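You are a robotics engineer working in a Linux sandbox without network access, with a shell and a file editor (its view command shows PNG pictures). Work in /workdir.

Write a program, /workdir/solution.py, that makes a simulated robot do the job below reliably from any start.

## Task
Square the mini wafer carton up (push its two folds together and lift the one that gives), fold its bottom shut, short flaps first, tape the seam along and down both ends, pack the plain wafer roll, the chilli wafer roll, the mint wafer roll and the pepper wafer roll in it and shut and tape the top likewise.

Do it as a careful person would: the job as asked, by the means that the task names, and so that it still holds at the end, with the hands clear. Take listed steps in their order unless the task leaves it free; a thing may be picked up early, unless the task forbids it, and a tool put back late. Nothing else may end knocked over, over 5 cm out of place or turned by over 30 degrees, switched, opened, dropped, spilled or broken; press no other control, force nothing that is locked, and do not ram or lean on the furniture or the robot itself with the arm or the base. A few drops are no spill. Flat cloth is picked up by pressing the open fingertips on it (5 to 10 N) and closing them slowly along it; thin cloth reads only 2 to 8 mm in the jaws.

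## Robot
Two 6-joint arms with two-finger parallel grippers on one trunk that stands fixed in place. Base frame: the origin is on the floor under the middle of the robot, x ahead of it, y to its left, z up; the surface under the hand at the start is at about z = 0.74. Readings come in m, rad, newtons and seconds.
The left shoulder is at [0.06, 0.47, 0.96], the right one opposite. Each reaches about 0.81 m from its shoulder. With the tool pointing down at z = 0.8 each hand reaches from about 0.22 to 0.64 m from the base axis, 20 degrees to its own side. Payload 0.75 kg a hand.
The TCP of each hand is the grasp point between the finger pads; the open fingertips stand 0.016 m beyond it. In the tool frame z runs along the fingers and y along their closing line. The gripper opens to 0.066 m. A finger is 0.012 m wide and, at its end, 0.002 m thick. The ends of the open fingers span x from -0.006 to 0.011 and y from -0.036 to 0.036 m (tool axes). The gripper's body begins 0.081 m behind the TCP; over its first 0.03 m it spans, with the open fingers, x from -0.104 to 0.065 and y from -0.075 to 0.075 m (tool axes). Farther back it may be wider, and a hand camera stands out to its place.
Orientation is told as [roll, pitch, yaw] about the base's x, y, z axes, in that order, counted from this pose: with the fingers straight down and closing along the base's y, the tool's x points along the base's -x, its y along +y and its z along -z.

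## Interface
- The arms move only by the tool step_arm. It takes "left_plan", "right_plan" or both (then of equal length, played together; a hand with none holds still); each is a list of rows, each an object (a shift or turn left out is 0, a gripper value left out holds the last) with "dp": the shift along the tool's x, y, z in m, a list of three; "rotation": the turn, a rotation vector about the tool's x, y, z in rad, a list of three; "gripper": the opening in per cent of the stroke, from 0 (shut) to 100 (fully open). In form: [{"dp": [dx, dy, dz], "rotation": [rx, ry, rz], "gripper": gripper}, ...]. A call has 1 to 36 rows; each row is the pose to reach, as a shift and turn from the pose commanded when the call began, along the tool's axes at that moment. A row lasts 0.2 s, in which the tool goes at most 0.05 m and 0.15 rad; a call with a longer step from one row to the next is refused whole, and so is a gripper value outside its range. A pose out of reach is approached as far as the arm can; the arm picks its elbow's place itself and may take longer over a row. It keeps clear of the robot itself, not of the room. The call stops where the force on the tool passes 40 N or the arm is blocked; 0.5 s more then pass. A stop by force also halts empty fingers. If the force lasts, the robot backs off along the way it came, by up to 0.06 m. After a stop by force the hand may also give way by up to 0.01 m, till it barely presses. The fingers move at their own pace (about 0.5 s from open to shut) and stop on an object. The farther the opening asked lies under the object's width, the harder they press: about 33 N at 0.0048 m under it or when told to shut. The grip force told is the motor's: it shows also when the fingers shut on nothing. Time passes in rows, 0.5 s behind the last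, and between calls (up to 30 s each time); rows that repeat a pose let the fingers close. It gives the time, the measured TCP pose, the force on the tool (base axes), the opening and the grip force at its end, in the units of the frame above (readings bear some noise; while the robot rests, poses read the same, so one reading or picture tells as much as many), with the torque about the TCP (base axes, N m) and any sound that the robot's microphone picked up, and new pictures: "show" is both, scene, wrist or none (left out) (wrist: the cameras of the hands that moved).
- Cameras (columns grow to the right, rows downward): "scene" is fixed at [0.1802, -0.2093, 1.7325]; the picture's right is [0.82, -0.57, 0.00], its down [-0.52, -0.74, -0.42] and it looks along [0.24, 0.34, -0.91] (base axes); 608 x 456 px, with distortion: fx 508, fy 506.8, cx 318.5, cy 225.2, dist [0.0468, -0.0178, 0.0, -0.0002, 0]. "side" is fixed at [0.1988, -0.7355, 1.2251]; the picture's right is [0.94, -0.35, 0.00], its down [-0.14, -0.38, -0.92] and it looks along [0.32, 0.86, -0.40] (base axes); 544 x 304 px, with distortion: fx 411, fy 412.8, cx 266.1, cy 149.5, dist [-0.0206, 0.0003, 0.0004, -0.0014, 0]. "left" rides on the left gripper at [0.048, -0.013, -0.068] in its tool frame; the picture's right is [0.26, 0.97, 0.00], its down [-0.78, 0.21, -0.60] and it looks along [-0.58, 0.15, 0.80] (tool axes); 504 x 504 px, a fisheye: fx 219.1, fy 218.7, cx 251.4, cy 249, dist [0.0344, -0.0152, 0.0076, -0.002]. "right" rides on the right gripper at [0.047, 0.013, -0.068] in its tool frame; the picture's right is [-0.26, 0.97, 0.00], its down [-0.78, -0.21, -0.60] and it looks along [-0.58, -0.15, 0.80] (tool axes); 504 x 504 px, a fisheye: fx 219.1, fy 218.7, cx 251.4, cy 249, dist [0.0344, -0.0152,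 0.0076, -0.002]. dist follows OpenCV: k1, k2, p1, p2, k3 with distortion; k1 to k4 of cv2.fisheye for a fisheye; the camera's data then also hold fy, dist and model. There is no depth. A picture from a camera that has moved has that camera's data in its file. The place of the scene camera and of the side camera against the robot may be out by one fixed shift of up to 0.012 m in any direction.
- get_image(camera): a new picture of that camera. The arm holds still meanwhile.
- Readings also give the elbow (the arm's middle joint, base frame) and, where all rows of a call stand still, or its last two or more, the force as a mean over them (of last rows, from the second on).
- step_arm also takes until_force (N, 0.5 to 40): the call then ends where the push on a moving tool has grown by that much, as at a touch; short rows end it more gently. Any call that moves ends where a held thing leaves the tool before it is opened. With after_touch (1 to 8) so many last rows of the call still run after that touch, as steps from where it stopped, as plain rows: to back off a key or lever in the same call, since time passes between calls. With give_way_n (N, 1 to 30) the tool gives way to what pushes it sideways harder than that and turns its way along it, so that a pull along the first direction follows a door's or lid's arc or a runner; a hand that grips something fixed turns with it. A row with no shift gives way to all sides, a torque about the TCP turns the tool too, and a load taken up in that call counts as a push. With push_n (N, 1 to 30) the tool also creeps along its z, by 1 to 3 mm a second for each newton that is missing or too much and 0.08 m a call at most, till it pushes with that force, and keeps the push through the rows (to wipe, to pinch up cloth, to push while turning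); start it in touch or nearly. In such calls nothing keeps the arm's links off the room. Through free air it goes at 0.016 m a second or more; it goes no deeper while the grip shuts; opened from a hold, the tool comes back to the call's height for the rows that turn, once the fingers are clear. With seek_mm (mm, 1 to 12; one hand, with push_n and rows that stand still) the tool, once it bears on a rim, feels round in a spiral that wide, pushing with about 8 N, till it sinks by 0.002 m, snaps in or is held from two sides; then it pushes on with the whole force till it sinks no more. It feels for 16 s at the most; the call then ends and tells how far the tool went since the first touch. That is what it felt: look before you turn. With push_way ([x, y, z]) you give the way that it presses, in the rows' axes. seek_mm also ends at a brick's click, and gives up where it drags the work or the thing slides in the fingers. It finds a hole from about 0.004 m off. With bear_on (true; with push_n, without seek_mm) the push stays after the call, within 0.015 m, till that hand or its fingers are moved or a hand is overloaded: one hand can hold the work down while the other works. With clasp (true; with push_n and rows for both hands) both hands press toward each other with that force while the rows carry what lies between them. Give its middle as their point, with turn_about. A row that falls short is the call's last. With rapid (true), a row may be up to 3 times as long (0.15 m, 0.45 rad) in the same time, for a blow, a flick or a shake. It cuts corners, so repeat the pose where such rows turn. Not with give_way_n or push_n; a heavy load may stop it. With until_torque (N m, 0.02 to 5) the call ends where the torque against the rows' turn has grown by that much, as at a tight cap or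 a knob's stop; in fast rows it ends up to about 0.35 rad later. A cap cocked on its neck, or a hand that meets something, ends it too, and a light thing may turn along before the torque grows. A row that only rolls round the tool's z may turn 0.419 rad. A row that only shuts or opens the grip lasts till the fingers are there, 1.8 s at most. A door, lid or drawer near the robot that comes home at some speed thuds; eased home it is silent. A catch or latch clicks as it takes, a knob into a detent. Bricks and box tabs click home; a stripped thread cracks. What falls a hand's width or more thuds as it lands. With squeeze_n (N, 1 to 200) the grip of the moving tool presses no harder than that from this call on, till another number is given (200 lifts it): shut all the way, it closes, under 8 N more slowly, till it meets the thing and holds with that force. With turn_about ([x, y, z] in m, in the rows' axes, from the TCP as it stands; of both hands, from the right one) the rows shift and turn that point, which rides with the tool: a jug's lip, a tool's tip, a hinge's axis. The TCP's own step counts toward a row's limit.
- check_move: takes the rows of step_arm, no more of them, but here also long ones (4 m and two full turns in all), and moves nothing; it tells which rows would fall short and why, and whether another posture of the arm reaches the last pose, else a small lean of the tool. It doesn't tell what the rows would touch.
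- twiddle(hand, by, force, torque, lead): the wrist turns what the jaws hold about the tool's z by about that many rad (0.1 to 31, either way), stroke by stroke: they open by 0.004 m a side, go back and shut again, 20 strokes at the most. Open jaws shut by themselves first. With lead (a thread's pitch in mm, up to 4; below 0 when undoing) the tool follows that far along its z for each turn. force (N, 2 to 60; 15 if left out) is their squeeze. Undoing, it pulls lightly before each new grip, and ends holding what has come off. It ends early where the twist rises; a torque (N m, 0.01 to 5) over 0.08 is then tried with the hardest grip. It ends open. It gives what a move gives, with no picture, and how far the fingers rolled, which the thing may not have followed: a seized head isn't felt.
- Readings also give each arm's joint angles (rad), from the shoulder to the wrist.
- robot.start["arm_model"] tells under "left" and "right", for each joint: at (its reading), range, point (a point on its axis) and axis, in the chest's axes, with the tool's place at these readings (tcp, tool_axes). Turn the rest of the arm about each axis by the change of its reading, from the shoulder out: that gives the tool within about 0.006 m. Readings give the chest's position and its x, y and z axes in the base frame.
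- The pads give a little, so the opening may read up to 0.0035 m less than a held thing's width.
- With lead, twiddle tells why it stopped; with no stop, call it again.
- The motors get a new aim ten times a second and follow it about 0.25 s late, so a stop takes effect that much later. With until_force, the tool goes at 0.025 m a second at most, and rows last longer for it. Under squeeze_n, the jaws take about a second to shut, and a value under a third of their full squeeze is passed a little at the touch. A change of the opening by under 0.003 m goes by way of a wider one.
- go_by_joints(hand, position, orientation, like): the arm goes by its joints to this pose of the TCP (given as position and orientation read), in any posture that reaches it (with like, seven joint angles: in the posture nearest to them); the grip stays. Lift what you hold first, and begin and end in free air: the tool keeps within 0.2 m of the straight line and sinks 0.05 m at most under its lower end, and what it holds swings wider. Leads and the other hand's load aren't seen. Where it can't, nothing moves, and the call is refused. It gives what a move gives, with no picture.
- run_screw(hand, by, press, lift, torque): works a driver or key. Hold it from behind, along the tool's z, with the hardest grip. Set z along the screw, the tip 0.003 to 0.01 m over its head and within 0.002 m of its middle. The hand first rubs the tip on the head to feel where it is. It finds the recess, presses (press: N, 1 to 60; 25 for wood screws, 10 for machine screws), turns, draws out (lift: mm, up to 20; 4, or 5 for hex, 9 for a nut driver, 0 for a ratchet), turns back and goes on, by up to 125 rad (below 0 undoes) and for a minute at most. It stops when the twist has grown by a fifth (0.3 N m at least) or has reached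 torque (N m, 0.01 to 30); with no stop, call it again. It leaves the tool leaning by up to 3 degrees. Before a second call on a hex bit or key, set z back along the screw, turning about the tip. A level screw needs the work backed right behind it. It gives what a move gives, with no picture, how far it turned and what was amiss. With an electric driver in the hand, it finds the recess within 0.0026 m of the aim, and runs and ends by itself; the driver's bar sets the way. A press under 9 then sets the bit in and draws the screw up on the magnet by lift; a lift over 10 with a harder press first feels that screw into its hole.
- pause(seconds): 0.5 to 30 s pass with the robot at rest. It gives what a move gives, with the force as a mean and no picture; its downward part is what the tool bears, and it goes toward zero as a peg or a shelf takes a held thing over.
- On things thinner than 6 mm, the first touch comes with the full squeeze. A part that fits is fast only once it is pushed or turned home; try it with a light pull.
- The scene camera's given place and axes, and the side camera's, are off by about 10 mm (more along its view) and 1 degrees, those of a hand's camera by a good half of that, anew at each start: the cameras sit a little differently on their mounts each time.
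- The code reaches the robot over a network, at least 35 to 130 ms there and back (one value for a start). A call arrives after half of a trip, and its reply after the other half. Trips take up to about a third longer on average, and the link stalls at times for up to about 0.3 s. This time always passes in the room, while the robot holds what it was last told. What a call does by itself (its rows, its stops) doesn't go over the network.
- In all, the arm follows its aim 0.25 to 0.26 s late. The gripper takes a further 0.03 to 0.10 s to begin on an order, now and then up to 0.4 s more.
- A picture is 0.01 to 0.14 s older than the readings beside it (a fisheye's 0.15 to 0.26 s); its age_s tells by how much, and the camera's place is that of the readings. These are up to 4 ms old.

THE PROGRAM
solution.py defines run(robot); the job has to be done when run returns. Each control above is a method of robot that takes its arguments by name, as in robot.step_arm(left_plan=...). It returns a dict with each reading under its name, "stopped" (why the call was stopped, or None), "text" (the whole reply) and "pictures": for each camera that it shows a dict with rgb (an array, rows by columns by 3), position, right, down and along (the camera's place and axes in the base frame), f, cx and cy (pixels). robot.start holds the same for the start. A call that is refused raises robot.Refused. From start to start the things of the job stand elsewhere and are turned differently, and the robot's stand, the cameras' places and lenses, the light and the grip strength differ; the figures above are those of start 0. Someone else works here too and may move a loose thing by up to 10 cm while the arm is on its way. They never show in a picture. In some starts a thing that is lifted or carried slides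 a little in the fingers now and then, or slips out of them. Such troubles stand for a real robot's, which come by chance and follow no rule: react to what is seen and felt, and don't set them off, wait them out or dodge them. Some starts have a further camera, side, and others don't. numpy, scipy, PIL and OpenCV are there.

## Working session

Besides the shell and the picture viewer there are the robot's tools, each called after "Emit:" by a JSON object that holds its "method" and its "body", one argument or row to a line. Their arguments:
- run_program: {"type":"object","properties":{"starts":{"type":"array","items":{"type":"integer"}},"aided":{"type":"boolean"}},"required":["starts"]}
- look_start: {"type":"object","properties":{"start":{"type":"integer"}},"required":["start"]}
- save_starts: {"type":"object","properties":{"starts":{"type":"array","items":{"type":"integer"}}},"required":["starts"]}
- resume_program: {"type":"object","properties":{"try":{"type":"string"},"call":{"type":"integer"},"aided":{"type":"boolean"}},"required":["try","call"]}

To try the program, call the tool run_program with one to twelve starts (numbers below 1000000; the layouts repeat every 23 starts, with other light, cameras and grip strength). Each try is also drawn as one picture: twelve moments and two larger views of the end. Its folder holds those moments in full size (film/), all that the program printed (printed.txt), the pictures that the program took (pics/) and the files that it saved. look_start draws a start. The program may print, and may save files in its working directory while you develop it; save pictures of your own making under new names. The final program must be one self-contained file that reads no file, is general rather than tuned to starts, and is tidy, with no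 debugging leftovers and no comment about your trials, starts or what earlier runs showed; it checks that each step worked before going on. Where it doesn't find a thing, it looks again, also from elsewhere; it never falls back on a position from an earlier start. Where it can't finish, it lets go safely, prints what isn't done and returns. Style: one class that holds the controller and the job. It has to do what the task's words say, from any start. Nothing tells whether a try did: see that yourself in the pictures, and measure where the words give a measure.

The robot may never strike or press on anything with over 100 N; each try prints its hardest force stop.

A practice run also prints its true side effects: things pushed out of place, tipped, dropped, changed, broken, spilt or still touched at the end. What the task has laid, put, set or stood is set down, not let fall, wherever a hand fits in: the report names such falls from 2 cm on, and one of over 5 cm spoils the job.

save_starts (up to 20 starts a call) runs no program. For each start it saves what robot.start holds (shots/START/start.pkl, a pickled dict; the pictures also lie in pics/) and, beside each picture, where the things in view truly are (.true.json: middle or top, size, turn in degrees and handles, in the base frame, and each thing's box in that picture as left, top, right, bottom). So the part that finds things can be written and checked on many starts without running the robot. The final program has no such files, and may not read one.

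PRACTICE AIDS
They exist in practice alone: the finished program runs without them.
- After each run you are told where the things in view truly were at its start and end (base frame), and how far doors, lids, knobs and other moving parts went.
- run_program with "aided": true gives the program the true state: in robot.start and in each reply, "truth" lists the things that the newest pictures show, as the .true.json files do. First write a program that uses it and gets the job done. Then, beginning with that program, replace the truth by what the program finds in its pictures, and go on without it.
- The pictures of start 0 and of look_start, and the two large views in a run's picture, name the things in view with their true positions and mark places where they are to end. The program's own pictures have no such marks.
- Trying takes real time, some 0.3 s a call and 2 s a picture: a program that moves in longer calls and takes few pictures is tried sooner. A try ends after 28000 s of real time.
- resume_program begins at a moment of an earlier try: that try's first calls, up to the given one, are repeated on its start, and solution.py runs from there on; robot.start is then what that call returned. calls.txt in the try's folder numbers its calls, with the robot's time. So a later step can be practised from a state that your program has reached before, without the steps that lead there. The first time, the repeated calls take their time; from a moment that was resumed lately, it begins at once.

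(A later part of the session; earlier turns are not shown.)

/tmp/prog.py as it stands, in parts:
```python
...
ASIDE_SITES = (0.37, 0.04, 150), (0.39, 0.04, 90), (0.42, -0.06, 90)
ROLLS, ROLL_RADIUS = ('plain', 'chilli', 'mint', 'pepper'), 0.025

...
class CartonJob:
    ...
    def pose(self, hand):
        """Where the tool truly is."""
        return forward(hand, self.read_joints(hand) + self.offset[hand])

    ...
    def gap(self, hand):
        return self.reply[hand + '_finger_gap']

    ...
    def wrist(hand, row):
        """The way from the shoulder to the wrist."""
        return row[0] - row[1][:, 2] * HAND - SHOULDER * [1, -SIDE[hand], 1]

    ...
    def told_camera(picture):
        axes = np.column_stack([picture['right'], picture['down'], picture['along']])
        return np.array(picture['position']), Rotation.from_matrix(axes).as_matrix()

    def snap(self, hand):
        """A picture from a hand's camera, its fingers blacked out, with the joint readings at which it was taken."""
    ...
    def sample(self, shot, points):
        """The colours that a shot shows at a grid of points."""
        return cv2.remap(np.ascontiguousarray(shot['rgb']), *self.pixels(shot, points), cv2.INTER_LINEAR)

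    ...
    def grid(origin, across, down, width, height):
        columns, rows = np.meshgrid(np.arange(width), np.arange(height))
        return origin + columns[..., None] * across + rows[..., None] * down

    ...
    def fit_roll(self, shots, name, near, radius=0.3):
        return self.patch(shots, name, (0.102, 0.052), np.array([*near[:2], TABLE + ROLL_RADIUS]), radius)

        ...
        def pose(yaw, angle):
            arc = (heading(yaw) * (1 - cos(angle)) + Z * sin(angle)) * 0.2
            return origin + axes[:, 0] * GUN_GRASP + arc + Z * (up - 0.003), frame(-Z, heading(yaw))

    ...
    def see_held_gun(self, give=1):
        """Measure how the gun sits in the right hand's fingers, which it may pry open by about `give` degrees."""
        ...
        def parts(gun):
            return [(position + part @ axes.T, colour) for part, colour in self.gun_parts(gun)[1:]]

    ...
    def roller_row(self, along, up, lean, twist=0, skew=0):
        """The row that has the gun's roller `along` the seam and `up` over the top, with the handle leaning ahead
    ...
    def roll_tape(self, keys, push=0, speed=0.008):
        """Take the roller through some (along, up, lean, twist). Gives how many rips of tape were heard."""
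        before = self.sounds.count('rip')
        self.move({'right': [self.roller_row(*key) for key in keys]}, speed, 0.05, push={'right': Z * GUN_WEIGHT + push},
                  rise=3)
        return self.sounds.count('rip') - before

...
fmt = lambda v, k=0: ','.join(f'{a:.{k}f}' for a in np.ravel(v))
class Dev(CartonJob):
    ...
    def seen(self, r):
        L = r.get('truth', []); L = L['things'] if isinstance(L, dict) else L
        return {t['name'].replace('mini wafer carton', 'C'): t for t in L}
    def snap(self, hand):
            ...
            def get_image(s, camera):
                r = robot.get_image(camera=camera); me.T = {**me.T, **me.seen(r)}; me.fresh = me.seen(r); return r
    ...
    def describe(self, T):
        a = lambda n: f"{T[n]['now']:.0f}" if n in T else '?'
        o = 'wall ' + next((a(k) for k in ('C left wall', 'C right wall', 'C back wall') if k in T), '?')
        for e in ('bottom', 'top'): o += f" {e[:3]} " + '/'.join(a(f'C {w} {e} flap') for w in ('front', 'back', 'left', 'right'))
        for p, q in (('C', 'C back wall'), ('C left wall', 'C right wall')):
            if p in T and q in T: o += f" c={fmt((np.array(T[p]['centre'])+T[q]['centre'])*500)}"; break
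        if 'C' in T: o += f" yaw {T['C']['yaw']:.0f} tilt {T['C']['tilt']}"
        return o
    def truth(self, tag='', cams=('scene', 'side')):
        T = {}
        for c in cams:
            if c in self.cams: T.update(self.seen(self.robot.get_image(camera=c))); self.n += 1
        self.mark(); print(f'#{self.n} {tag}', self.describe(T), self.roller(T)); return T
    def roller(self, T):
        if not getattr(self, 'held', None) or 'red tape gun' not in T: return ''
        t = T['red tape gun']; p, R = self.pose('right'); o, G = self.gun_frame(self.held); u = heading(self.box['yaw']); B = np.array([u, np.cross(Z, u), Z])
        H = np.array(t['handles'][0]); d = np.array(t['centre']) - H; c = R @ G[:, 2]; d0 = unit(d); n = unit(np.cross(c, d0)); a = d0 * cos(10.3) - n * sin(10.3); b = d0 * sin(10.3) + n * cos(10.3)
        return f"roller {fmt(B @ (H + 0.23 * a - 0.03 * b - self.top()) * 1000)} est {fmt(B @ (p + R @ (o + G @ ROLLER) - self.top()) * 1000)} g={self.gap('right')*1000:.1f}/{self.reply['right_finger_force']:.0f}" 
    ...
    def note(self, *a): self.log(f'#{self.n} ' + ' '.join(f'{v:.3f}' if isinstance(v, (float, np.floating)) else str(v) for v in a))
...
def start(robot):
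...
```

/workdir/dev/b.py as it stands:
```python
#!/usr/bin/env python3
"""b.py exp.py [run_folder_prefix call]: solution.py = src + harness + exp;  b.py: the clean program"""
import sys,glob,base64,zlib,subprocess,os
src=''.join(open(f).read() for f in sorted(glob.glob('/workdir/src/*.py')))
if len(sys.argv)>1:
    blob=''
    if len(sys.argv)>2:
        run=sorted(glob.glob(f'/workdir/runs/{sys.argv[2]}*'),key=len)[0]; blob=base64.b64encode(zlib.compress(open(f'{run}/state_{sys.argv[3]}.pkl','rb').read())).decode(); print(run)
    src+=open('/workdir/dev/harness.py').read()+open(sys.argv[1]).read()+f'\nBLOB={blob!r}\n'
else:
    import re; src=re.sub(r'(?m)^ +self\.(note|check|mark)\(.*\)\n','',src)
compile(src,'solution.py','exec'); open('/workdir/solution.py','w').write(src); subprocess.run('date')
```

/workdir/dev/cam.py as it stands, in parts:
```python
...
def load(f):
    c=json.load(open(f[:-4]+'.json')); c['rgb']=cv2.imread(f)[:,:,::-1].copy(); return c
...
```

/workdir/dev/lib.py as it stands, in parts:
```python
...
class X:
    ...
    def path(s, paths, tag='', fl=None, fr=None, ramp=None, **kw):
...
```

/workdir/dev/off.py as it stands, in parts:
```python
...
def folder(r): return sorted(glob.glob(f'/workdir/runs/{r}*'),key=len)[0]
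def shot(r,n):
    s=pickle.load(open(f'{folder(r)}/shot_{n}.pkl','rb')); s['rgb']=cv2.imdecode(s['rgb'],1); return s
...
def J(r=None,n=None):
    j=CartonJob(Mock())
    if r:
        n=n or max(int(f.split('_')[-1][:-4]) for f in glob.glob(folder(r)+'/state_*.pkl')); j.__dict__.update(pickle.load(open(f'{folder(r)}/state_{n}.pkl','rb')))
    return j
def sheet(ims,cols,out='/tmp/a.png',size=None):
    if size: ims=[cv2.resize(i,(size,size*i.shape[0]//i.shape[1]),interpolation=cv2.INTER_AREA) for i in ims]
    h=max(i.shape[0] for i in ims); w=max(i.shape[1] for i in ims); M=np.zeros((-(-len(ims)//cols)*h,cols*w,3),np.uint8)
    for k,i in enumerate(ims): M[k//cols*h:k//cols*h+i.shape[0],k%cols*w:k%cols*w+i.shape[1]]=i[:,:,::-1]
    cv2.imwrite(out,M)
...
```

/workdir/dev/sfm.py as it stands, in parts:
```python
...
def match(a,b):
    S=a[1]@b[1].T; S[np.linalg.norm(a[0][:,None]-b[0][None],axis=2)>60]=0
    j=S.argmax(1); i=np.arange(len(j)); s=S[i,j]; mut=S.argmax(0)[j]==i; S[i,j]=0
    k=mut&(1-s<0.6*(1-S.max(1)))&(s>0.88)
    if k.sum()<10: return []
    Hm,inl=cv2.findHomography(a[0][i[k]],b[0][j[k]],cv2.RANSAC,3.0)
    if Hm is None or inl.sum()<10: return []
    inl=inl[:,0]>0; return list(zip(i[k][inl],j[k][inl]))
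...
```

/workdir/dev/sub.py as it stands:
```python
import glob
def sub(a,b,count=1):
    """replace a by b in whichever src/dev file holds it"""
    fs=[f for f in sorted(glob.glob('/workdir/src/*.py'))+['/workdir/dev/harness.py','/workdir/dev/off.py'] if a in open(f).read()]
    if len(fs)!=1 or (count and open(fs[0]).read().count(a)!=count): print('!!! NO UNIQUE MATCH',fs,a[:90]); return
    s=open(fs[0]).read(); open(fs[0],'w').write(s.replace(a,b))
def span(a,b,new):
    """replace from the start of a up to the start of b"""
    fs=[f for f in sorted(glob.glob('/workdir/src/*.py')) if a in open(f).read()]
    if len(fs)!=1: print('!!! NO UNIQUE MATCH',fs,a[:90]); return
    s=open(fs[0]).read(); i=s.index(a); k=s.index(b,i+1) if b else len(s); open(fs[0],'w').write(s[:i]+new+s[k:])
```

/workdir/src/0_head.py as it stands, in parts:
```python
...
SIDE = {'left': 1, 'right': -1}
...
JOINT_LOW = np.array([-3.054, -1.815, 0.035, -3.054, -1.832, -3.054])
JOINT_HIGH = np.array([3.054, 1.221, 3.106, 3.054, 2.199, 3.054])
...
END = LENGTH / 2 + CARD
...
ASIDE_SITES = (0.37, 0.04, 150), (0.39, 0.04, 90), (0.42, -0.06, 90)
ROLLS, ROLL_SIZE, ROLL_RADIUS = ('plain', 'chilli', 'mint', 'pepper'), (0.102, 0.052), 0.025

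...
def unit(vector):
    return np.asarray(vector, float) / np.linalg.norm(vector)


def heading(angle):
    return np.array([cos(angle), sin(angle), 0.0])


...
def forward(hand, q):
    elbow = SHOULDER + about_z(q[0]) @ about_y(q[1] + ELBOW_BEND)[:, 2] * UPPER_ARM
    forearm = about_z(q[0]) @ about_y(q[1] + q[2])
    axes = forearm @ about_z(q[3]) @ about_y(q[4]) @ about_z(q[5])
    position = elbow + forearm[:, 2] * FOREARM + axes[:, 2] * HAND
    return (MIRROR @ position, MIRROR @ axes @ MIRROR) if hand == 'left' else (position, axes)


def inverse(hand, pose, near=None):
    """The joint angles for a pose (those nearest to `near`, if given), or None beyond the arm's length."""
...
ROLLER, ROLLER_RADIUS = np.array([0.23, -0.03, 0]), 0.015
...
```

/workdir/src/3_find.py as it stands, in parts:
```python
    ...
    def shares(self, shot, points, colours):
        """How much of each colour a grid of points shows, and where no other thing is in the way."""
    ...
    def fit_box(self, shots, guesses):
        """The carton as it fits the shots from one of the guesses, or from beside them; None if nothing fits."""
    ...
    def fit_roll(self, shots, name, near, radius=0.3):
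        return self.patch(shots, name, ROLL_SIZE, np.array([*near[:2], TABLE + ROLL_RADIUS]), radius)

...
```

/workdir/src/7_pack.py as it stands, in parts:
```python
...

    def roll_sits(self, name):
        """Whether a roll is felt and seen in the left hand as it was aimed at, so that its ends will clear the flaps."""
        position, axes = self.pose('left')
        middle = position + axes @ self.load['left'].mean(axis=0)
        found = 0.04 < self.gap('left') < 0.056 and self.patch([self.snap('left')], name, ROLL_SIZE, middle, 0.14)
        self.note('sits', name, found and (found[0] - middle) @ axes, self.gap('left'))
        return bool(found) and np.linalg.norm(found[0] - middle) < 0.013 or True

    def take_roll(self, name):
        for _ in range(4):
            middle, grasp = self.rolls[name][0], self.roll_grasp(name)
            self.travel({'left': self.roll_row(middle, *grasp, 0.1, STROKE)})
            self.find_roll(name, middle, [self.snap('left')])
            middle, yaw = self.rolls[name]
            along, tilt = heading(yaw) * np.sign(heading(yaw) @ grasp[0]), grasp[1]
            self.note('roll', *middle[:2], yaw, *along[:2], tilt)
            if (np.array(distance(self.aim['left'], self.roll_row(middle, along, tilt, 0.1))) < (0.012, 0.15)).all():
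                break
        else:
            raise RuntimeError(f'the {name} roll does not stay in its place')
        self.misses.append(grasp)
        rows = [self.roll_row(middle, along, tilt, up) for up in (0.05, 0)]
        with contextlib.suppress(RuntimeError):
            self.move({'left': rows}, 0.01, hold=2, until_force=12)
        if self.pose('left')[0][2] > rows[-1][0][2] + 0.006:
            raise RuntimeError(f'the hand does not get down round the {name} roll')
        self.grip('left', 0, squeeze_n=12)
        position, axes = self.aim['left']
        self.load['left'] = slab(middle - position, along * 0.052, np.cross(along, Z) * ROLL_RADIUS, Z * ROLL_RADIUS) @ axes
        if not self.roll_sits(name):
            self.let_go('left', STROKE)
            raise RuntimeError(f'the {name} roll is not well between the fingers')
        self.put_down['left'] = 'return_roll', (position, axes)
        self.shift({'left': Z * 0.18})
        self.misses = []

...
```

```bash
cd /workdir; cat > /tmp/t.py <<'E'
import sys; sys.path.insert(0,'/workdir/dev')
from off import *
ims=[];ims2=[]
for r,n,name in (('109_start49',217,'plain'),('109_start49',241,'chilli'),('109_start51',300,'mint'),('109_start62',287,'mint'),('109_start62',318,'pepper')):
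    j=J(r,n); s=shot(r,n); ims.append(cv2.resize(s['rgb'],(380,380)))
    p,A=j.pose('left'); L=p+j.load['left']@A.T; m=L.mean(0); al=unit(L[0]-L[1]); ac=np.cross(al,Z)
    g=j.grid(m-al*0.095-ac*0.095,ac/2000,al/2000,380,380); im=j.sample(s,g).copy(); cv2.rectangle(im,(190-52,190-102),(190+52,190+102),(0,255,0),1); ims2.append(im)
sheet(ims+ims2,5)
E
python /tmp/t.py
```

```text
(no output)
```

View /tmp/a.png

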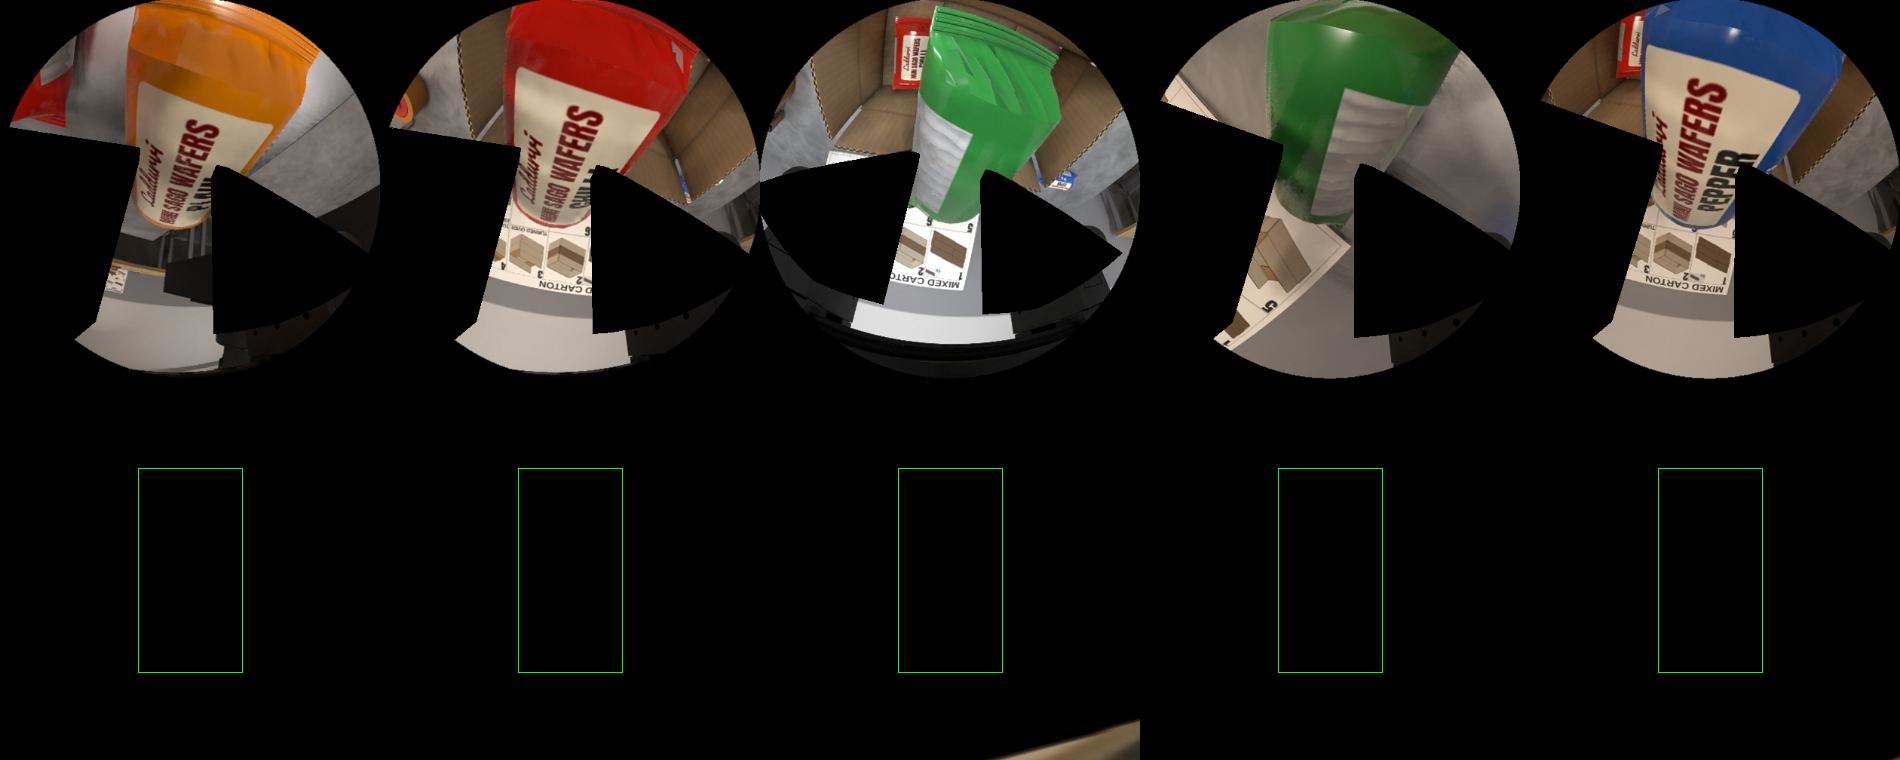

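```bash
cd /workdir; cat > /tmp/t.py <<'E'
import sys,re; sys.path.insert(0,'/workdir/dev')
from off import *
for r in ('109_start49','109_start51','109_start62'):
  for line in open(folder(r)+'/notes.txt'):
    m=re.match(r'#(\d+) sits (\w+) (?!False)',line)
    if not m: continue
    n,name=int(m[1]),m[2]; j=J(r,n); s=shot(r,n); p,A=forward('left',s['q']+j.offset['left'])
    front,rear=j.load['left'].reshape(4,2,3).mean(0); al=unit(front-rear)
    g=p+j.grid(rear-Y*0.012-al*0.008,Y*0.002,al*0.002,13,24)@A.T
    sh=j.shares(s,g,[name])[0].mean(axis=(1,2))
    print(r[4:],n,f'{name:7}',''.join(str(min(9,int(v*10))) for v in sh[:4]),''.join(str(min(9,int(v*10))) for v in sh[4:12]),''.join(str(min(9,int(v*10))) for v in sh[12:]))
E
python /tmp/t.py
```

```text
start49 217 plain   0000 03379989 999999999980
start49 221 plain   0000 05699999 999999999970
start49 237 chilli  0000 03499999 998889990000
start49 241 chilli  0000 06899999 999999990000
start49 257 mint    0000 04469999 999999999000
start49 261 mint    0000 06899999 999999999000
start49 284 pepper  0000 01479999 999999999996
start49 288 pepper  0000 06899999 999999999995
start51 237 plain   0000 99999999 999999999500
start51 241 plain   0007 99899999 999999998400
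start51 257 chilli  0000 79999999 999999999994
start51 261 chilli  0000 99999999 999999999982
start51 296 mint    0009 99999999 999999999999
start51 300 mint    0009 99999999 999999999999
start51 323 pepper  0000 01999999 999999999999
start51 327 pepper  0000 01788999 999999999999
start62 216 plain   0000 00369999 999889990000
start62 220 plain   0000 00379999 999999990000
start62 236 chilli  0000 00336388 999999990000
start62 240 chilli  0000 00379999 999999990000
start62 256 mint    0000 00479999 999999000000
start62 287 mint    0000 00268999 789999999944
start62 291 mint    0000 00689999 999999999944
start62 314 pepper  0000 00446999 999770000000
start62 318 pepper  0000 00479999 999990000000
```

```bash
cd /workdir; cat > /tmp/e.py <<'E'
import sys; sys.path.insert(0,'/workdir/dev')
from sub import *
span("    def roll_sits(self, name):","    def take_roll(self, name):",'''    def roll_sits(self, name):
        """Whether a roll is felt in the left hand and its rear end shows where it belongs, so as to clear the flaps."""
        (position, axes), (front, rear) = self.pose('left'), self.load['left'].reshape(4, 2, 3).mean(axis=0)
        points = position + self.grid(rear - Y * 0.012, Y * 0.002, unit(front - rear) * 0.002, 13, 8) @ axes.T
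        shares = self.shares(self.snap('left'), points, [name])[0]
        self.note('sits', name, shares.mean(axis=1).max(), self.gap('left'))
        return 0.04 < self.gap('left') < 0.056 and shares.mean(axis=1).max() > 0.6

''')
sub("ROLLS, ROLL_SIZE, ROLL_RADIUS = ('plain', 'chilli', 'mint', 'pepper'), (0.102, 0.052), 0.025","ROLLS, ROLL_RADIUS = ('plain', 'chilli', 'mint', 'pepper'), 0.025")
sub("name, ROLL_SIZE, np.array","name, (0.102, 0.052), np.array")
E
python /tmp/e.py
cat > /tmp/t.py <<'E'
import sys,re; sys.path.insert(0,'/workdir/dev')
from off import *
wall=END+ROLLER_RADIUS
keys=[(END + 0.005, 0.027, 20), (wall + 0.008, 0.02, 55, 0, 3), (wall + 0.012, -0.012, 64, 0, 3),(wall-0.002,-0.014,64,-5,3),(wall-0.01,-0.046,64,-13,3),(wall-0.01,-0.06,61,-13,3),(wall + 0.015, -0.042, 57), (wall + 0.05, -0.03, 45),(wall + 0.07, -0.02, 38), (wall + 0.09, 0.02, 30), (wall + 0.09, 0.05, 25),(wall + 0.06, 0.07, 20)]
for r in ('109_start49','109_start51','109_start62','107_start29','107_start25'):
  for line in open(folder(r)+'/notes.txt'):
    m=re.match(r'#(\d+) (along|last)',line)
    if not m: continue
    n=int(m[1]); 
    while not os.path.exists(f'{folder(r)}/state_{n}.pkl'): n-=1
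    j=J(r,n); out=f"{r[4:]} {n} {m[2]:5} {fmt([j.box['x']*1000,j.box['y']*1000,j.box['yaw']])} held {fmt([j.held['x']*1000,j.held['z']*1000,j.held['pitch'],j.held['yaw'],j.held['roll']])}: "
    for k in keys:
        row=j.roller_row(*k); q=inverse('right',row); w=np.linalg.norm(j.wrist('right',row))
        if q is None: out+=f' X{w:.3f}'; continue
        q=q-j.offset['right']; M=np.minimum(q-JOINT_LOW,JOINT_HIGH-q); out+=f' {M.argmin()}:{M.min():.2f}/{w*1000:.0f}'
    print(out)
E
python /tmp/t.py
```

```text
start49 153 along 384,-92,145 held -12,-30,-51,2,178:  1:1.01/519 1:0.61/550 1:0.44/554 1:0.48/543 1:0.46/532 1:0.49/526 1:0.45/555 1:0.54/561 1:0.60/564 1:0.64/578 4:0.68/584 4:0.76/572
start49 159 last  384,-92,145 held -11,-26,-51,4,178:  1:1.01/520 1:0.61/551 1:0.44/555 1:0.48/544 1:0.46/533 1:0.49/527 1:0.45/556 1:0.54/563 1:0.59/566 1:0.64/579 4:0.67/585 4:0.75/573
start49 367 along 383,-92,141 held -12,-32,-49,1,179:  1:0.95/491 1:0.47/552 1:0.26/568 1:0.30/557 1:0.27/550 1:0.30/543 1:0.27/567 1:0.40/564 1:0.47/562 1:0.57/566 1:0.66/565 1:0.82/545
start49 372 last  383,-92,141 held -12,-31,-48,5,176:  1:0.94/491 1:0.45/551 1:0.24/568 1:0.28/557 1:0.25/550 1:0.28/544 1:0.25/568 1:0.38/565 1:0.46/563 1:0.56/567 1:0.64/566 1:0.81/546
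start51 172 along 383,-93,144 held -12,-25,-51,1,179:  4:1.01/522 1:0.60/556 1:0.44/560 1:0.48/549 1:0.47/538 1:0.49/532 1:0.44/561 1:0.54/567 1:0.59/569 1:0.63/583 2:0.65/588 4:0.74/576
start51 180 last  383,-93,144 held -11,-21,-49,11,176:  4:1.02/519 1:0.61/553 1:0.44/557 1:0.48/546 1:0.47/535 1:0.49/529 1:0.45/559 1:0.54/565 1:0.60/567 1:0.64/581 4:0.67/586 4:0.75/574
start51 408 along 383,-94,143 held -12,-27,-51,-0,180:  1:1.01/483 1:0.55/537 1:0.35/552 1:0.38/541 1:0.35/534 1:0.38/527 1:0.36/552 1:0.49/549 1:0.57/547 1:0.67/552 1:0.75/552 1:0.89/535
start51 416 last  383,-94,143 held -12,-24,-48,6,181:  1:1.05/475 1:0.59/529 1:0.39/544 1:0.42/533 1:0.39/526 1:0.42/519 1:0.40/543 1:0.53/540 1:0.61/538 1:0.71/544 1:0.79/544 1:0.93/527
start62 154 along 383,-94,144 held -13,-30,-50,1,179:  1:1.00/520 1:0.59/554 1:0.42/559 1:0.46/548 1:0.45/537 1:0.47/531 1:0.43/560 1:0.52/565 1:0.57/568 1:0.62/581 1:0.67/586 4:0.75/574
start62 159 last  383,-94,144 held -11,-26,-50,6,176:  1:1.00/521 1:0.58/556 1:0.41/560 1:0.45/550 1:0.44/539 1:0.46/532 1:0.41/562 1:0.51/568 1:0.56/570 1:0.60/583 2:0.64/589 4:0.73/576
start62 399 along 382,-93,141 held -11,-31,-49,1,177:  1:0.95/490 1:0.46/550 1:0.25/566 1:0.29/555 1:0.26/548 1:0.29/542 1:0.26/566 1:0.39/563 1:0.47/561 1:0.57/565 1:0.65/564 1:0.81/544
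start62 407 last  382,-93,141 held -13,-27,-43,13,177:  1:0.99/470 1:0.52/530 1:0.32/546 1:0.36/535 1:0.32/529 1:0.34/522 1:0.33/547 1:0.45/544 1:0.53/542 1:0.63/546 1:0.72/545 1:0.87/525
start29 162 along 382,-94,145 held -2,-26,-51,-0,177:  1:0.99/526 1:0.57/558 1:0.41/562 1:0.45/551 1:0.44/540 1:0.46/534 1:0.41/563 1:0.51/569 1:0.56/572 1:0.60/586 2:0.59/592 4:0.72/580
start29 176 last  382,-94,145 held -7,-23,-38,20,183:  1:1.13/480 1:0.75/512 1:0.59/516 1:0.62/505 1:0.59/494 1:0.61/487 1:0.59/516 1:0.69/522 1:0.75/525 1:0.82/539 1:0.88/545 1:1.00/534
start29 224 along 391,-101,147 held -9,-32,-47,-0,177:  1:1.10/494 1:0.74/514 1:0.58/516 1:0.61/505 1:0.58/495 1:0.60/489 1:0.58/518 1:0.68/525 1:0.74/530 1:0.80/545 1:0.85/553 4:0.94/544
start29 238 last  391,-101,147 held -14,-27,-34,21,182:  1:1.21/450 1:0.87/470 1:0.71/472 1:0.73/462 1:0.69/451 1:0.71/445 1:0.70/474 1:0.81/481 1:0.86/486 1:0.94/501 1:1.00/509 1:1.11/500
start29 463 along 384,-92,141 held -9,-32,-46,-0,176:  1:0.95/486 1:0.47/546 1:0.26/562 1:0.30/552 1:0.27/545 1:0.29/539 1:0.26/563 1:0.40/560 1:0.47/558 1:0.57/562 1:0.66/560 1:0.82/540
start29 477 last  384,-92,141 held -15,-28,-31,21,182:  1:1.05/436 1:0.63/495 1:0.44/511 1:0.47/501 1:0.42/495 1:0.44/488 1:0.44/512 1:0.56/509 1:0.63/507 1:0.74/511 1:0.82/510 1:0.96/490
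start25 154 along 382,-94,144 held -12,-29,-50,2,178:  1:1.02/517 1:0.61/550 1:0.45/555 1:0.49/544 1:0.47/533 1:0.50/527 1:0.45/556 1:0.55/562 1:0.60/565 1:0.65/578 1:0.70/583 4:0.81/571
start25 161 last  382,-94,144 held -11,-27,-49,11,173:  1:1.01/518 1:0.59/551 1:0.42/556 1:0.46/545 1:0.44/535 1:0.47/529 1:0.42/558 1:0.52/565 1:0.57/568 1:0.62/581 1:0.67/586 4:0.78/573
start25 361 along 384,-93,142 held -12,-31,-50,1,179:  1:0.99/486 1:0.51/542 1:0.31/557 1:0.35/547 1:0.31/540 1:0.34/533 1:0.32/557 1:0.45/554 1:0.53/552 1:0.63/557 1:0.71/557 1:0.86/539
start25 368 last  384,-93,142 held -13,-29,-46,15,170:  1:0.97/480 1:0.49/536 1:0.28/552 1:0.32/541 1:0.28/536 1:0.30/530 1:0.29/554 1:0.42/552 1:0.49/551 1:0.60/555 1:0.69/554 1:0.84/534
start25 441 along 384,-93,142 held -12,-31,-50,2,178:  1:0.97/488 1:0.50/546 1:0.29/561 1:0.33/551 1:0.30/544 1:0.32/537 1:0.30/561 1:0.43/559 1:0.51/556 1:0.61/561 1:0.69/560 1:0.84/542
start25 449 last  384,-93,142 held -14,-30,-45,18,169:  1:0.95/480 1:0.47/537 1:0.26/554 1:0.30/543 1:0.26/538 1:0.28/533 1:0.26/557 1:0.39/555 1:0.47/553 1:0.57/557 1:0.67/556 1:0.82/536
```

View /workdir/runs/108_start62/film.png

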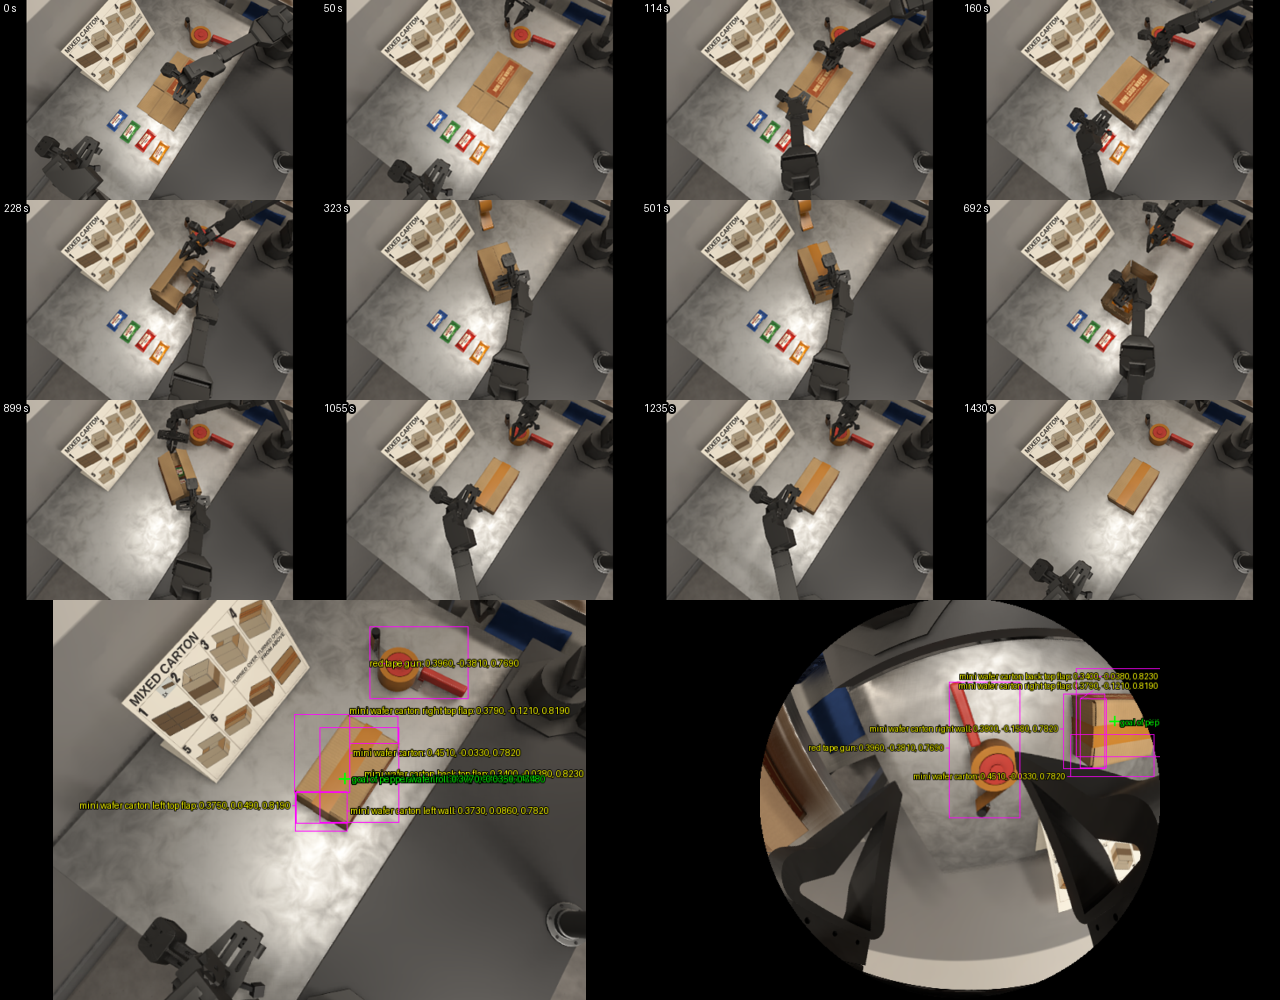

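```bash
cd /workdir; cat > dev/pics.py <<'E'
"""shots rebuilt from a clean run's pictures"""
import sys,json,re; sys.path.insert(0,'/workdir/dev')
from off import *
def picshots(r):
    calls=[l.split() for l in open(folder(r)+'/calls.txt') if 'get_image' in l]
    fs=sorted(f for f in glob.glob(folder(r)+'/pics/*.png') if not os.path.basename(f).startswith('000'))
    return list(zip([(int(c[0]),float(c[1])) for c in calls],fs))
def rebuild(j,f):
    d=json.load(open(f[:-4]+'.json')); hand='left' if 'left' in os.path.basename(f) else 'right'
    place,view=j.told_camera(d); axes=view@j.told_mount[hand][1].T
    return {**d,'rgb':cv2.imread(f)[:,:,::-1].copy(),'hand':hand,'q':inverse(hand,(place-axes@j.told_mount[hand][0],axes))}
E
cat > /tmp/t.py <<'E'
import sys; sys.path.insert(0,'/workdir/dev')
from pics import *
P=picshots('108_start62'); print([(c,t,os.path.basename(f)[:-4]) for (c,t),f in P if 400<t<460 or t>1030 and (t<1075 or 1220<t<1260 or t>1400)])
E
python /tmp/t.py
```

```text
[(172, 411.4, '206_right'), (174, 415.2, '208_left'), (175, 415.3, '209_right'), (177, 419.7, '211_left'), (178, 419.8, '212_right'), (183, 434.4, '218_left'), (184, 434.5, '219_right'), (186, 439.1, '221_left'), (187, 439.2, '222_right'), (189, 440.9, '224_left'), (190, 441.1, '225_right'), (192, 443.5, '227_left'), (193, 443.6, '228_right'), (195, 447.4, '230_left'), (196, 447.5, '231_right'), (464, 1031.5, '515_right'), (466, 1035.2, '517_left'), (467, 1035.3, '518_right'), (469, 1040.0, '520_left'), (470, 1040.1, '521_right'), (475, 1054.7, '527_left'), (476, 1054.8, '528_right'), (478, 1058.3, '530_left'), (479, 1058.4, '531_right'), (481, 1060.2, '533_left'), (482, 1060.4, '534_right'), (484, 1062.8, '536_left'), (485, 1062.9, '537_right'), (487, 1066.9, '539_left'), (488, 1067.0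, '540_right'), (556, 1220.2, '610_right'), (561, 1234.8, '616_left'), (562, 1234.9, '617_right'), (564, 1238.4, '619_left'), (565, 1238.5, '620_right'), (567, 1240.3, '622_left'), (568, 1240.4, '623_right'), (570, 1242.8, '625_left'), (571, 1242.9, '626_right'), (573, 1246.9, '628_left'), (574, 1247.0, '629_right'), (641, 1400.8, '698_left'), (642, 1400.9, '699_right'), (647, 1415.4, '704_left'), (648, 1415.6, '705_right'), (650, 1418.9, '707_left'), (651, 1419.0, '708_right')]
```

```bash
cd /workdir; cat > /tmp/t.py <<'E'
import sys; sys.path.insert(0,'/workdir/dev')
from pics import *
ims=[]
F=lambda n,h: f'/workdir/runs/108_start62/pics/{n}_{h}.png'
for st,b,t in ((186,218,221),(434,527,530),(434,616,619),(434,704,707)):
    j=J('109_start62',st); j.note=lambda *a:0
    S=[rebuild(j,F(b,'left')),rebuild(j,F(b+1,'right'))]; j.box=j.fit_box(S,[j.box]); 
    L,R=rebuild(j,F(t,'left')),rebuild(j,F(t+1,'right'))
    al=heading(j.box['yaw']); ac=heading(j.box['yaw']-90); parts=[]
    for s,h in ((R,'right'),(L,'left')):
        o=j.top()+al*SIDE[h]*END
        im=np.ascontiguousarray(j.sample(s,j.grid(o-ac*0.06+Z*0.005,ac/1000,-Z/1000,120,100))); im=np.clip(im*(140/im.mean()),0,255).astype(np.uint8)
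        for d in (25,45,65,85): im[d,:8]=(0,255,0)
        parts.append(im)
    top=[j.sample(s,j.grid(j.top()-ac*0.06+al*SIDE[h]*0.125,ac/1000,-al*SIDE[h]/1000,120,125)) for s,h in ((R,'right'),(L,'left'))]
    ims.append(cv2.resize(np.pad(np.vstack([parts[0][::-1],top[0],top[1][::-1],parts[1]]),((0,4),(0,4),(0,0))),None,fx=1.5,fy=1.5))
sheet(ims,4)
E
python /tmp/t.py
```

```text
(no output)
```

View /tmp/a.png

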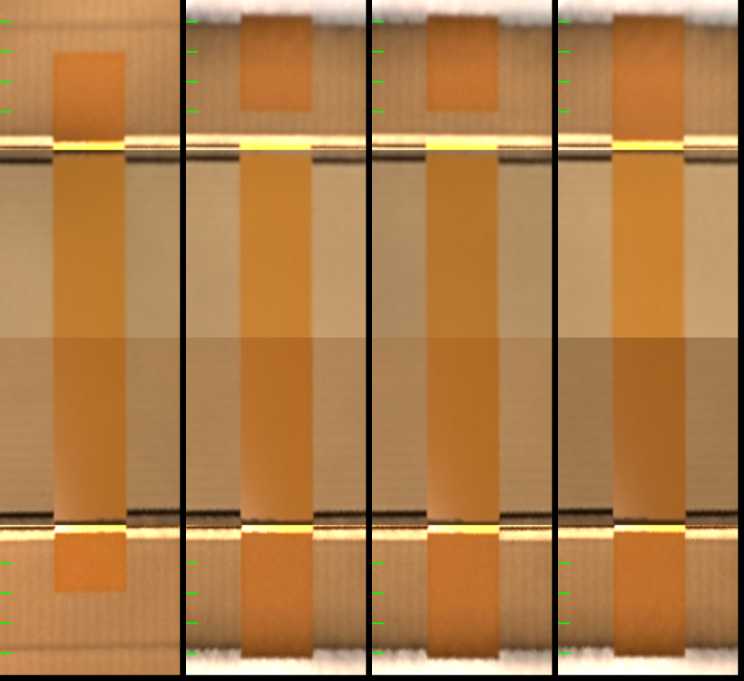

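```bash
cd /workdir; grep -E "^#(38[0-9]|39[0-3]) " runs/109_start62/moves.txt | cut -c1-160; cat > dev/e.py <<'E'
def run(robot):
    j=start(robot); j.checking=True; j.verbose=True
    push, wall = heading(j.box['yaw']) * 5, END + ROLLER_RADIUS
    def press(twist, up):
        r=j.roll_tape([(twist / 5000 - wall, up, -18, twist)], push, 0.004); j.truth(f'twist {twist} up {up} rips {r}',('scene',)); return r
    j.roll_tape([(-wall - 0.03, 0.03, -15), (-wall - 0.015, -0.015, -18)], speed=0.015); j.truth('start',('scene',))
    for twist in range(3,22,3):
        if press(twist,-0.015): break
    for up in (-0.025,-0.035,-0.045,-0.035,-0.025,-0.015,-0.005): press(twist+2,up)
E
python dev/b.py dev/e.py 109_start62 384
```

```text
#381 hold_seam |l 349,-69,867 e=-2,-0,-2 F=0,-1,1 g=59/0 
#382 hold_seam |l 349,-66,830 e=-2,2,2 F=-4,6,24 g=34/0 
#383 hold_seam |l 349,-66,830 e=-2,2,2 F=-3,3,26 g=35/0 
#385 tape_first_end |r 583,-229,966 e=1,-1,-1 F=1,0,-3 g=22/19 
#386 tape_first_end |r 567,-214,963 e=-3,4,-4 F=8,-1,-4 g=22/20 
#387 tape_first_end |r 566,-213,964 e=-3,4,-3 F=8,-1,-4 g=22/21 
#388 tape_first_end |r 566,-213,964 e=-3,4,-3 F=10,-2,-5 g=24/22 heard: rip
#389 tape_first_end |r 567,-215,947 e=-2,2,0 F=4,-3,-2 g=24/23 heard: rip, snap, rip
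#390 tape_first_end |r 566,-213,982 e=-3,4,-5 F=3,-1,-7 g=24/23 heard: rip, snap, rip
#391 tape_first_end |r 490,-151,1038 e=1,1,-3 F=4,2,-5 g=22/20 
#393 tape_along |r 488,-152,1028 e=-1,-2,-2 F=4,2,4 g=22/19 heard: rip
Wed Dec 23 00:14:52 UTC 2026
/workdir/runs/109_start62
```

Emit:
{"method": "resume_program", "body": {
  "try": "109_start62",
  "call": 384,
  "aided": true
}}

```text
start 62: the program ran to its end; ended at 820 s after 22 calls; force stops 0; side effects: mixed case back top is still touched; mixed case front top is still touched; tape gun is still touched; picture: runs/110_start62/film.png
truly, at the start (base frame, m): mini wafer carton middle [0.365, 0.032, 0.742], turned -90.0 degrees; plain wafer roll middle [0.25, 0.27, 0.765], turned -88.0 degrees; mini wafer carton inside top [0.33, 0.032, 0.816], turned -90.0 degrees; chilli wafer roll middle [0.336, 0.262, 0.765], turned -93.0 degrees; mint wafer roll middle [0.422, 0.27, 0.765], turned -89.0 degrees; pepper wafer roll middle [0.508, 0.262, 0.765], turned -92.0 degrees; mini wafer carton front bottom flap middle [0.287, 0.032, 0.742], turned to 0.0 degrees (shut 90.0, open 0.0); mini wafer carton left bottom flap middle [0.291, 0.08, 0.748], turned to 0.0 degrees (shut 90.0, open 0.0); mini wafer carton left wall middle [0.365, 0.08, 0.748], turned to 2.0 degrees (shut 90.0, open 0.0); mini wafer carton back bottom flap middle [0.287, -0.112, 0.751], turned to 0.0 degrees (shut 90.0, open 0.0); mini wafer carton back wall middle [0.365, -0.112, 0.751], turned to 178.0 degrees (shut 90.0, open 0.0); mini wafer carton front top flap middle [0.443, 0.032, 0.742], turned to 0.0 degrees (shut 90.0, open 0.0); mini wafer carton left top flap middle [0.439, 0.08, 0.748], turned to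 0.0 degrees (shut 90.0, open 0.0); mini wafer carton back top flap middle [0.443, -0.112, 0.751], turned to 0.0 degrees (shut 90.0, open 0.0); red tape gun middle [0.384, -0.376, 0.769], turned 10.0 degrees
truly, at the end (base frame, m): mini wafer carton middle [0.426, -0.034, 0.782], turned -39.0 degrees; plain wafer roll middle [0.309, -0.031, 0.772], turned -128.0 degrees; mini wafer carton inside top [0.379, -0.092, 0.748], turned -39.0 degrees; chilli wafer roll middle [0.453, -0.147, 0.772], turned -132.0 degrees; mint wafer roll middle [0.41, -0.114, 0.769], turned -128.0 degrees; pepper wafer roll middle [0.36, -0.076, 0.769], turned -127.0 degrees; mini wafer carton left top flap middle [0.314, -0.039, 0.819], turned to 90.0 degrees (shut 90.0, open 0.0); mini wafer carton front top flap middle [0.403, -0.063, 0.823], turned to 90.3 degrees (shut 90.0, open 0.0); mini wafer carton back top flap middle [0.358, -0.123, 0.823], turned to 90.3 degrees (shut 90.0, open 0.0); red tape gun middle [0.553, -0.234, 0.933], turned 154.0 degrees; mini wafer carton left wall middle [0.285, -0.017, 0.782], turned to 89.1 degrees (shut 90.0, open 0.0); mini wafer carton left bottom flap middle [0.314, -0.039, 0.745], turned to 89.7 degrees (shut 90.0, open 0.0); mini wafer carton back wall middle [0.335, -0.151, 0.782], turned to 90.9 degrees (shut 90.0, open 0.0); mini wafer carton front bottom flap middle [0.403, -0.063, 0.742], turned to 90.0 degrees (shut 90.0, open 0.0); mini wafer carton back bottom flap middle [0.358, -0.123, 0.742], turned to 90.0 degrees (shut 90.0, open 0.0); mini wafer carton right top flap middle [0.446, -0.146, 0.819], turned to 90.0 degrees (shut 90.0, open 0.0)
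truly, parts that move: mini wafer carton front bottom flap turns from 90 (shut) to 0 (open) degrees: 0 at the start, 0 to 90.3 on the way, 90 at the end; mini wafer carton left bottom flap turns from 90 (shut) to 0 (open) degrees: 0 at the start, 0 to 106.8 on the way, 89.7 at the end; mini wafer carton left wall turns from 90 (shut) to 0 (open) degrees: 2 at the start, 2 to 135 on the way, 89.1 at the end; mini wafer carton back bottom flap turns from 90 (shut) to 0 (open) degrees: 0 at the start, 0 to 90.3 on the way, 90 at the end; mini wafer carton back wall turns from 90 (shut) to 0 (open) degrees: 178 at the start, 45 to 178 on the way, 90.9 at the end; mini wafer carton front top flap turns from 90 (shut) to 0 (open) degrees: 0 at the start, -1.2 to 90.3 on the way, 90.3 at the end; mini wafer carton left top flap turns from 90 (shut) to 0 (open) degrees: 0 at the start, 0 to 106.9 on the way, 90 at the end; mini wafer carton back top flap turns from 90 (shut) to 0 (open) degrees: 0 at the start, -1.2 to 90.3 on the way, 90.3 at the end
#385 run |r 583,-229,975 e=1,-1,-2 F=1,-0,-2 g=22/19 
#386 start wall 89 bot 90/90/90/? top 90/90/90/90 c=380,-92,782 yaw -39 tilt 90 roller -156,1,-15 est -155,1,-17 g=21.9/19
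#387 run |r 567,-215,973 e=-2,3,-4 F=7,-1,-5 g=22/20 
#388 twist 3 up -0.015 rips 0 wall 89 bot 90/90/90/? top 90/90/90/90 c=380,-92,782 yaw -39 tilt 90 roller -140,2,-20 est -132,1,-18 g=22.3/20
#389 run |r 567,-214,973 e=-3,4,-4 F=9,-1,-5 g=23/21 
#390 twist 6 up -0.015 rips 0 wall 89 bot 90/90/90/? top 90/90/90/90 c=380,-92,782 yaw -39 tilt 90 roller -140,1,-20 est -125,-1,-14 g=23.0/21
#391 run |r 567,-214,973 e=-3,3,-4 F=9,-1,-4 g=23/22 heard: rip
#392 twist 9 up -0.015 rips 1 wall 89 bot 90/90/90/? top 90/90/90/90 c=380,-92,782 yaw -39 tilt 90 roller -140,1,-21 est -119,-2,-11 g=23.3/22
#393 run |r 567,-215,966 e=-2,2,-1 F=5,-3,-2 g=23/23 
#394 twist 11 up -0.025 rips 0 wall 89 bot 90/90/90/? top 90/90/90/90 c=380,-92,782 yaw -39 tilt 90 roller -139,1,-27 est -118,-3,-17 g=23.4/23
#395 run |r 567,-215,958 e=-2,2,1 F=4,-3,-2 g=24/23 
#396 twist 11 up -0.035 rips 0 wall 89 bot 90/90/90/? top 90/90/90/90 c=380,-92,782 yaw -39 tilt 90 roller -139,1,-37 est -117,-3,-25 g=23.6/23
#397 run |r 567,-215,947 e=-2,2,-0 F=5,-3,-1 g=24/23 heard: rip, snap, rip
#398 twist 11 up -0.045 rips 2 wall 89 bot 90/90/90/? top 90/90/90/90 c=380,-92,782 yaw -39 tilt 90 roller -139,1,-47 est -117,-3,-36 g=23.6/23
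#399 run |r 566,-215,953 e=-2,2,-4 F=3,-3,-7 g=24/23 heard: rip
#400 twist 11 up -0.035 rips 1 wall 89 bot 90/90/90/? top 90/90/90/90 c=380,-92,782 yaw -39 tilt 90 roller -140,3,-41 est -116,-1,-29 g=23.7/23
#401 run |r 566,-215,961 e=-3,2,-6 F=4,-2,-7 g=24/22 heard: snap, rip
#402 twist 11 up -0.025 rips 1 wall 89 bot 90/90/90/? top 90/90/90/90 c=380,-92,782 yaw -39 tilt 90 roller -138,4,-32 est -116,-0,-21 g=23.7/22
#403 run |r 566,-214,972 e=-2,3,-5 F=2,-3,-7 g=24/23 
#404 twist 11 up -0.015 rips 0 wall 89 bot 90/90/90/? top 90/90/90/90 c=380,-92,782 yaw -39 tilt 90 roller -141,4,-23 est -115,-1,-10 g=23.7/23
#405 run |r 567,-214,982 e=-2,3,-5 F=3,-2,-7 g=24/23 heard: rip
#406 twist 11 up -0.005 rips 1 wall 89 bot 90/90/90/? top 90/90/90/90 c=380,-92,782 yaw -39 tilt 90 roller -140,4,-12 est -115,-2,-0 g=23.7/23
```

```bash
cd /workdir; cat > dev/e.py <<'E'
def run(robot):
    j=start(robot); j.checking=True
    push, wall = heading(j.box['yaw']), END + ROLLER_RADIUS
    for more,force,speed in ((2,5,0.004),(5,5,0.004),(2,9,0.004),(5,9,0.004),(2,5,0.002),(8,5,0.004)):
        print('--- more',more,'force',force,'speed',speed)
        def press(twist, up, say=True):
            s=len(j.sounds); r=j.roll_tape([(twist / 5000 - wall, up, -18, twist)], push*force, speed)
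            if say:
                T=j.seen(robot.get_image(camera='scene')); print(f'twist {twist} up {up}',j.sounds[s:],j.roller(T), j.describe(T)[-32:])
            return r
        j.see_held_gun()
        j.roll_tape([(-wall - 0.03, 0.03, -15), (-wall - 0.015, -0.012, -18)], speed=0.015)
        for twist in range(3,22,3):
            if press(twist,-0.012,False): break
        for up in (-0.045,0.002): press(twist+more,up)
        j.roll_tape([(-wall - 0.012, 0.03, -8), (-wall-0.07, 0.06, -5)], speed=0.012)
E
python dev/b.py dev/e.py 109_start62 384
```

```text
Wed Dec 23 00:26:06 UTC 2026
/workdir/runs/109_start62
```

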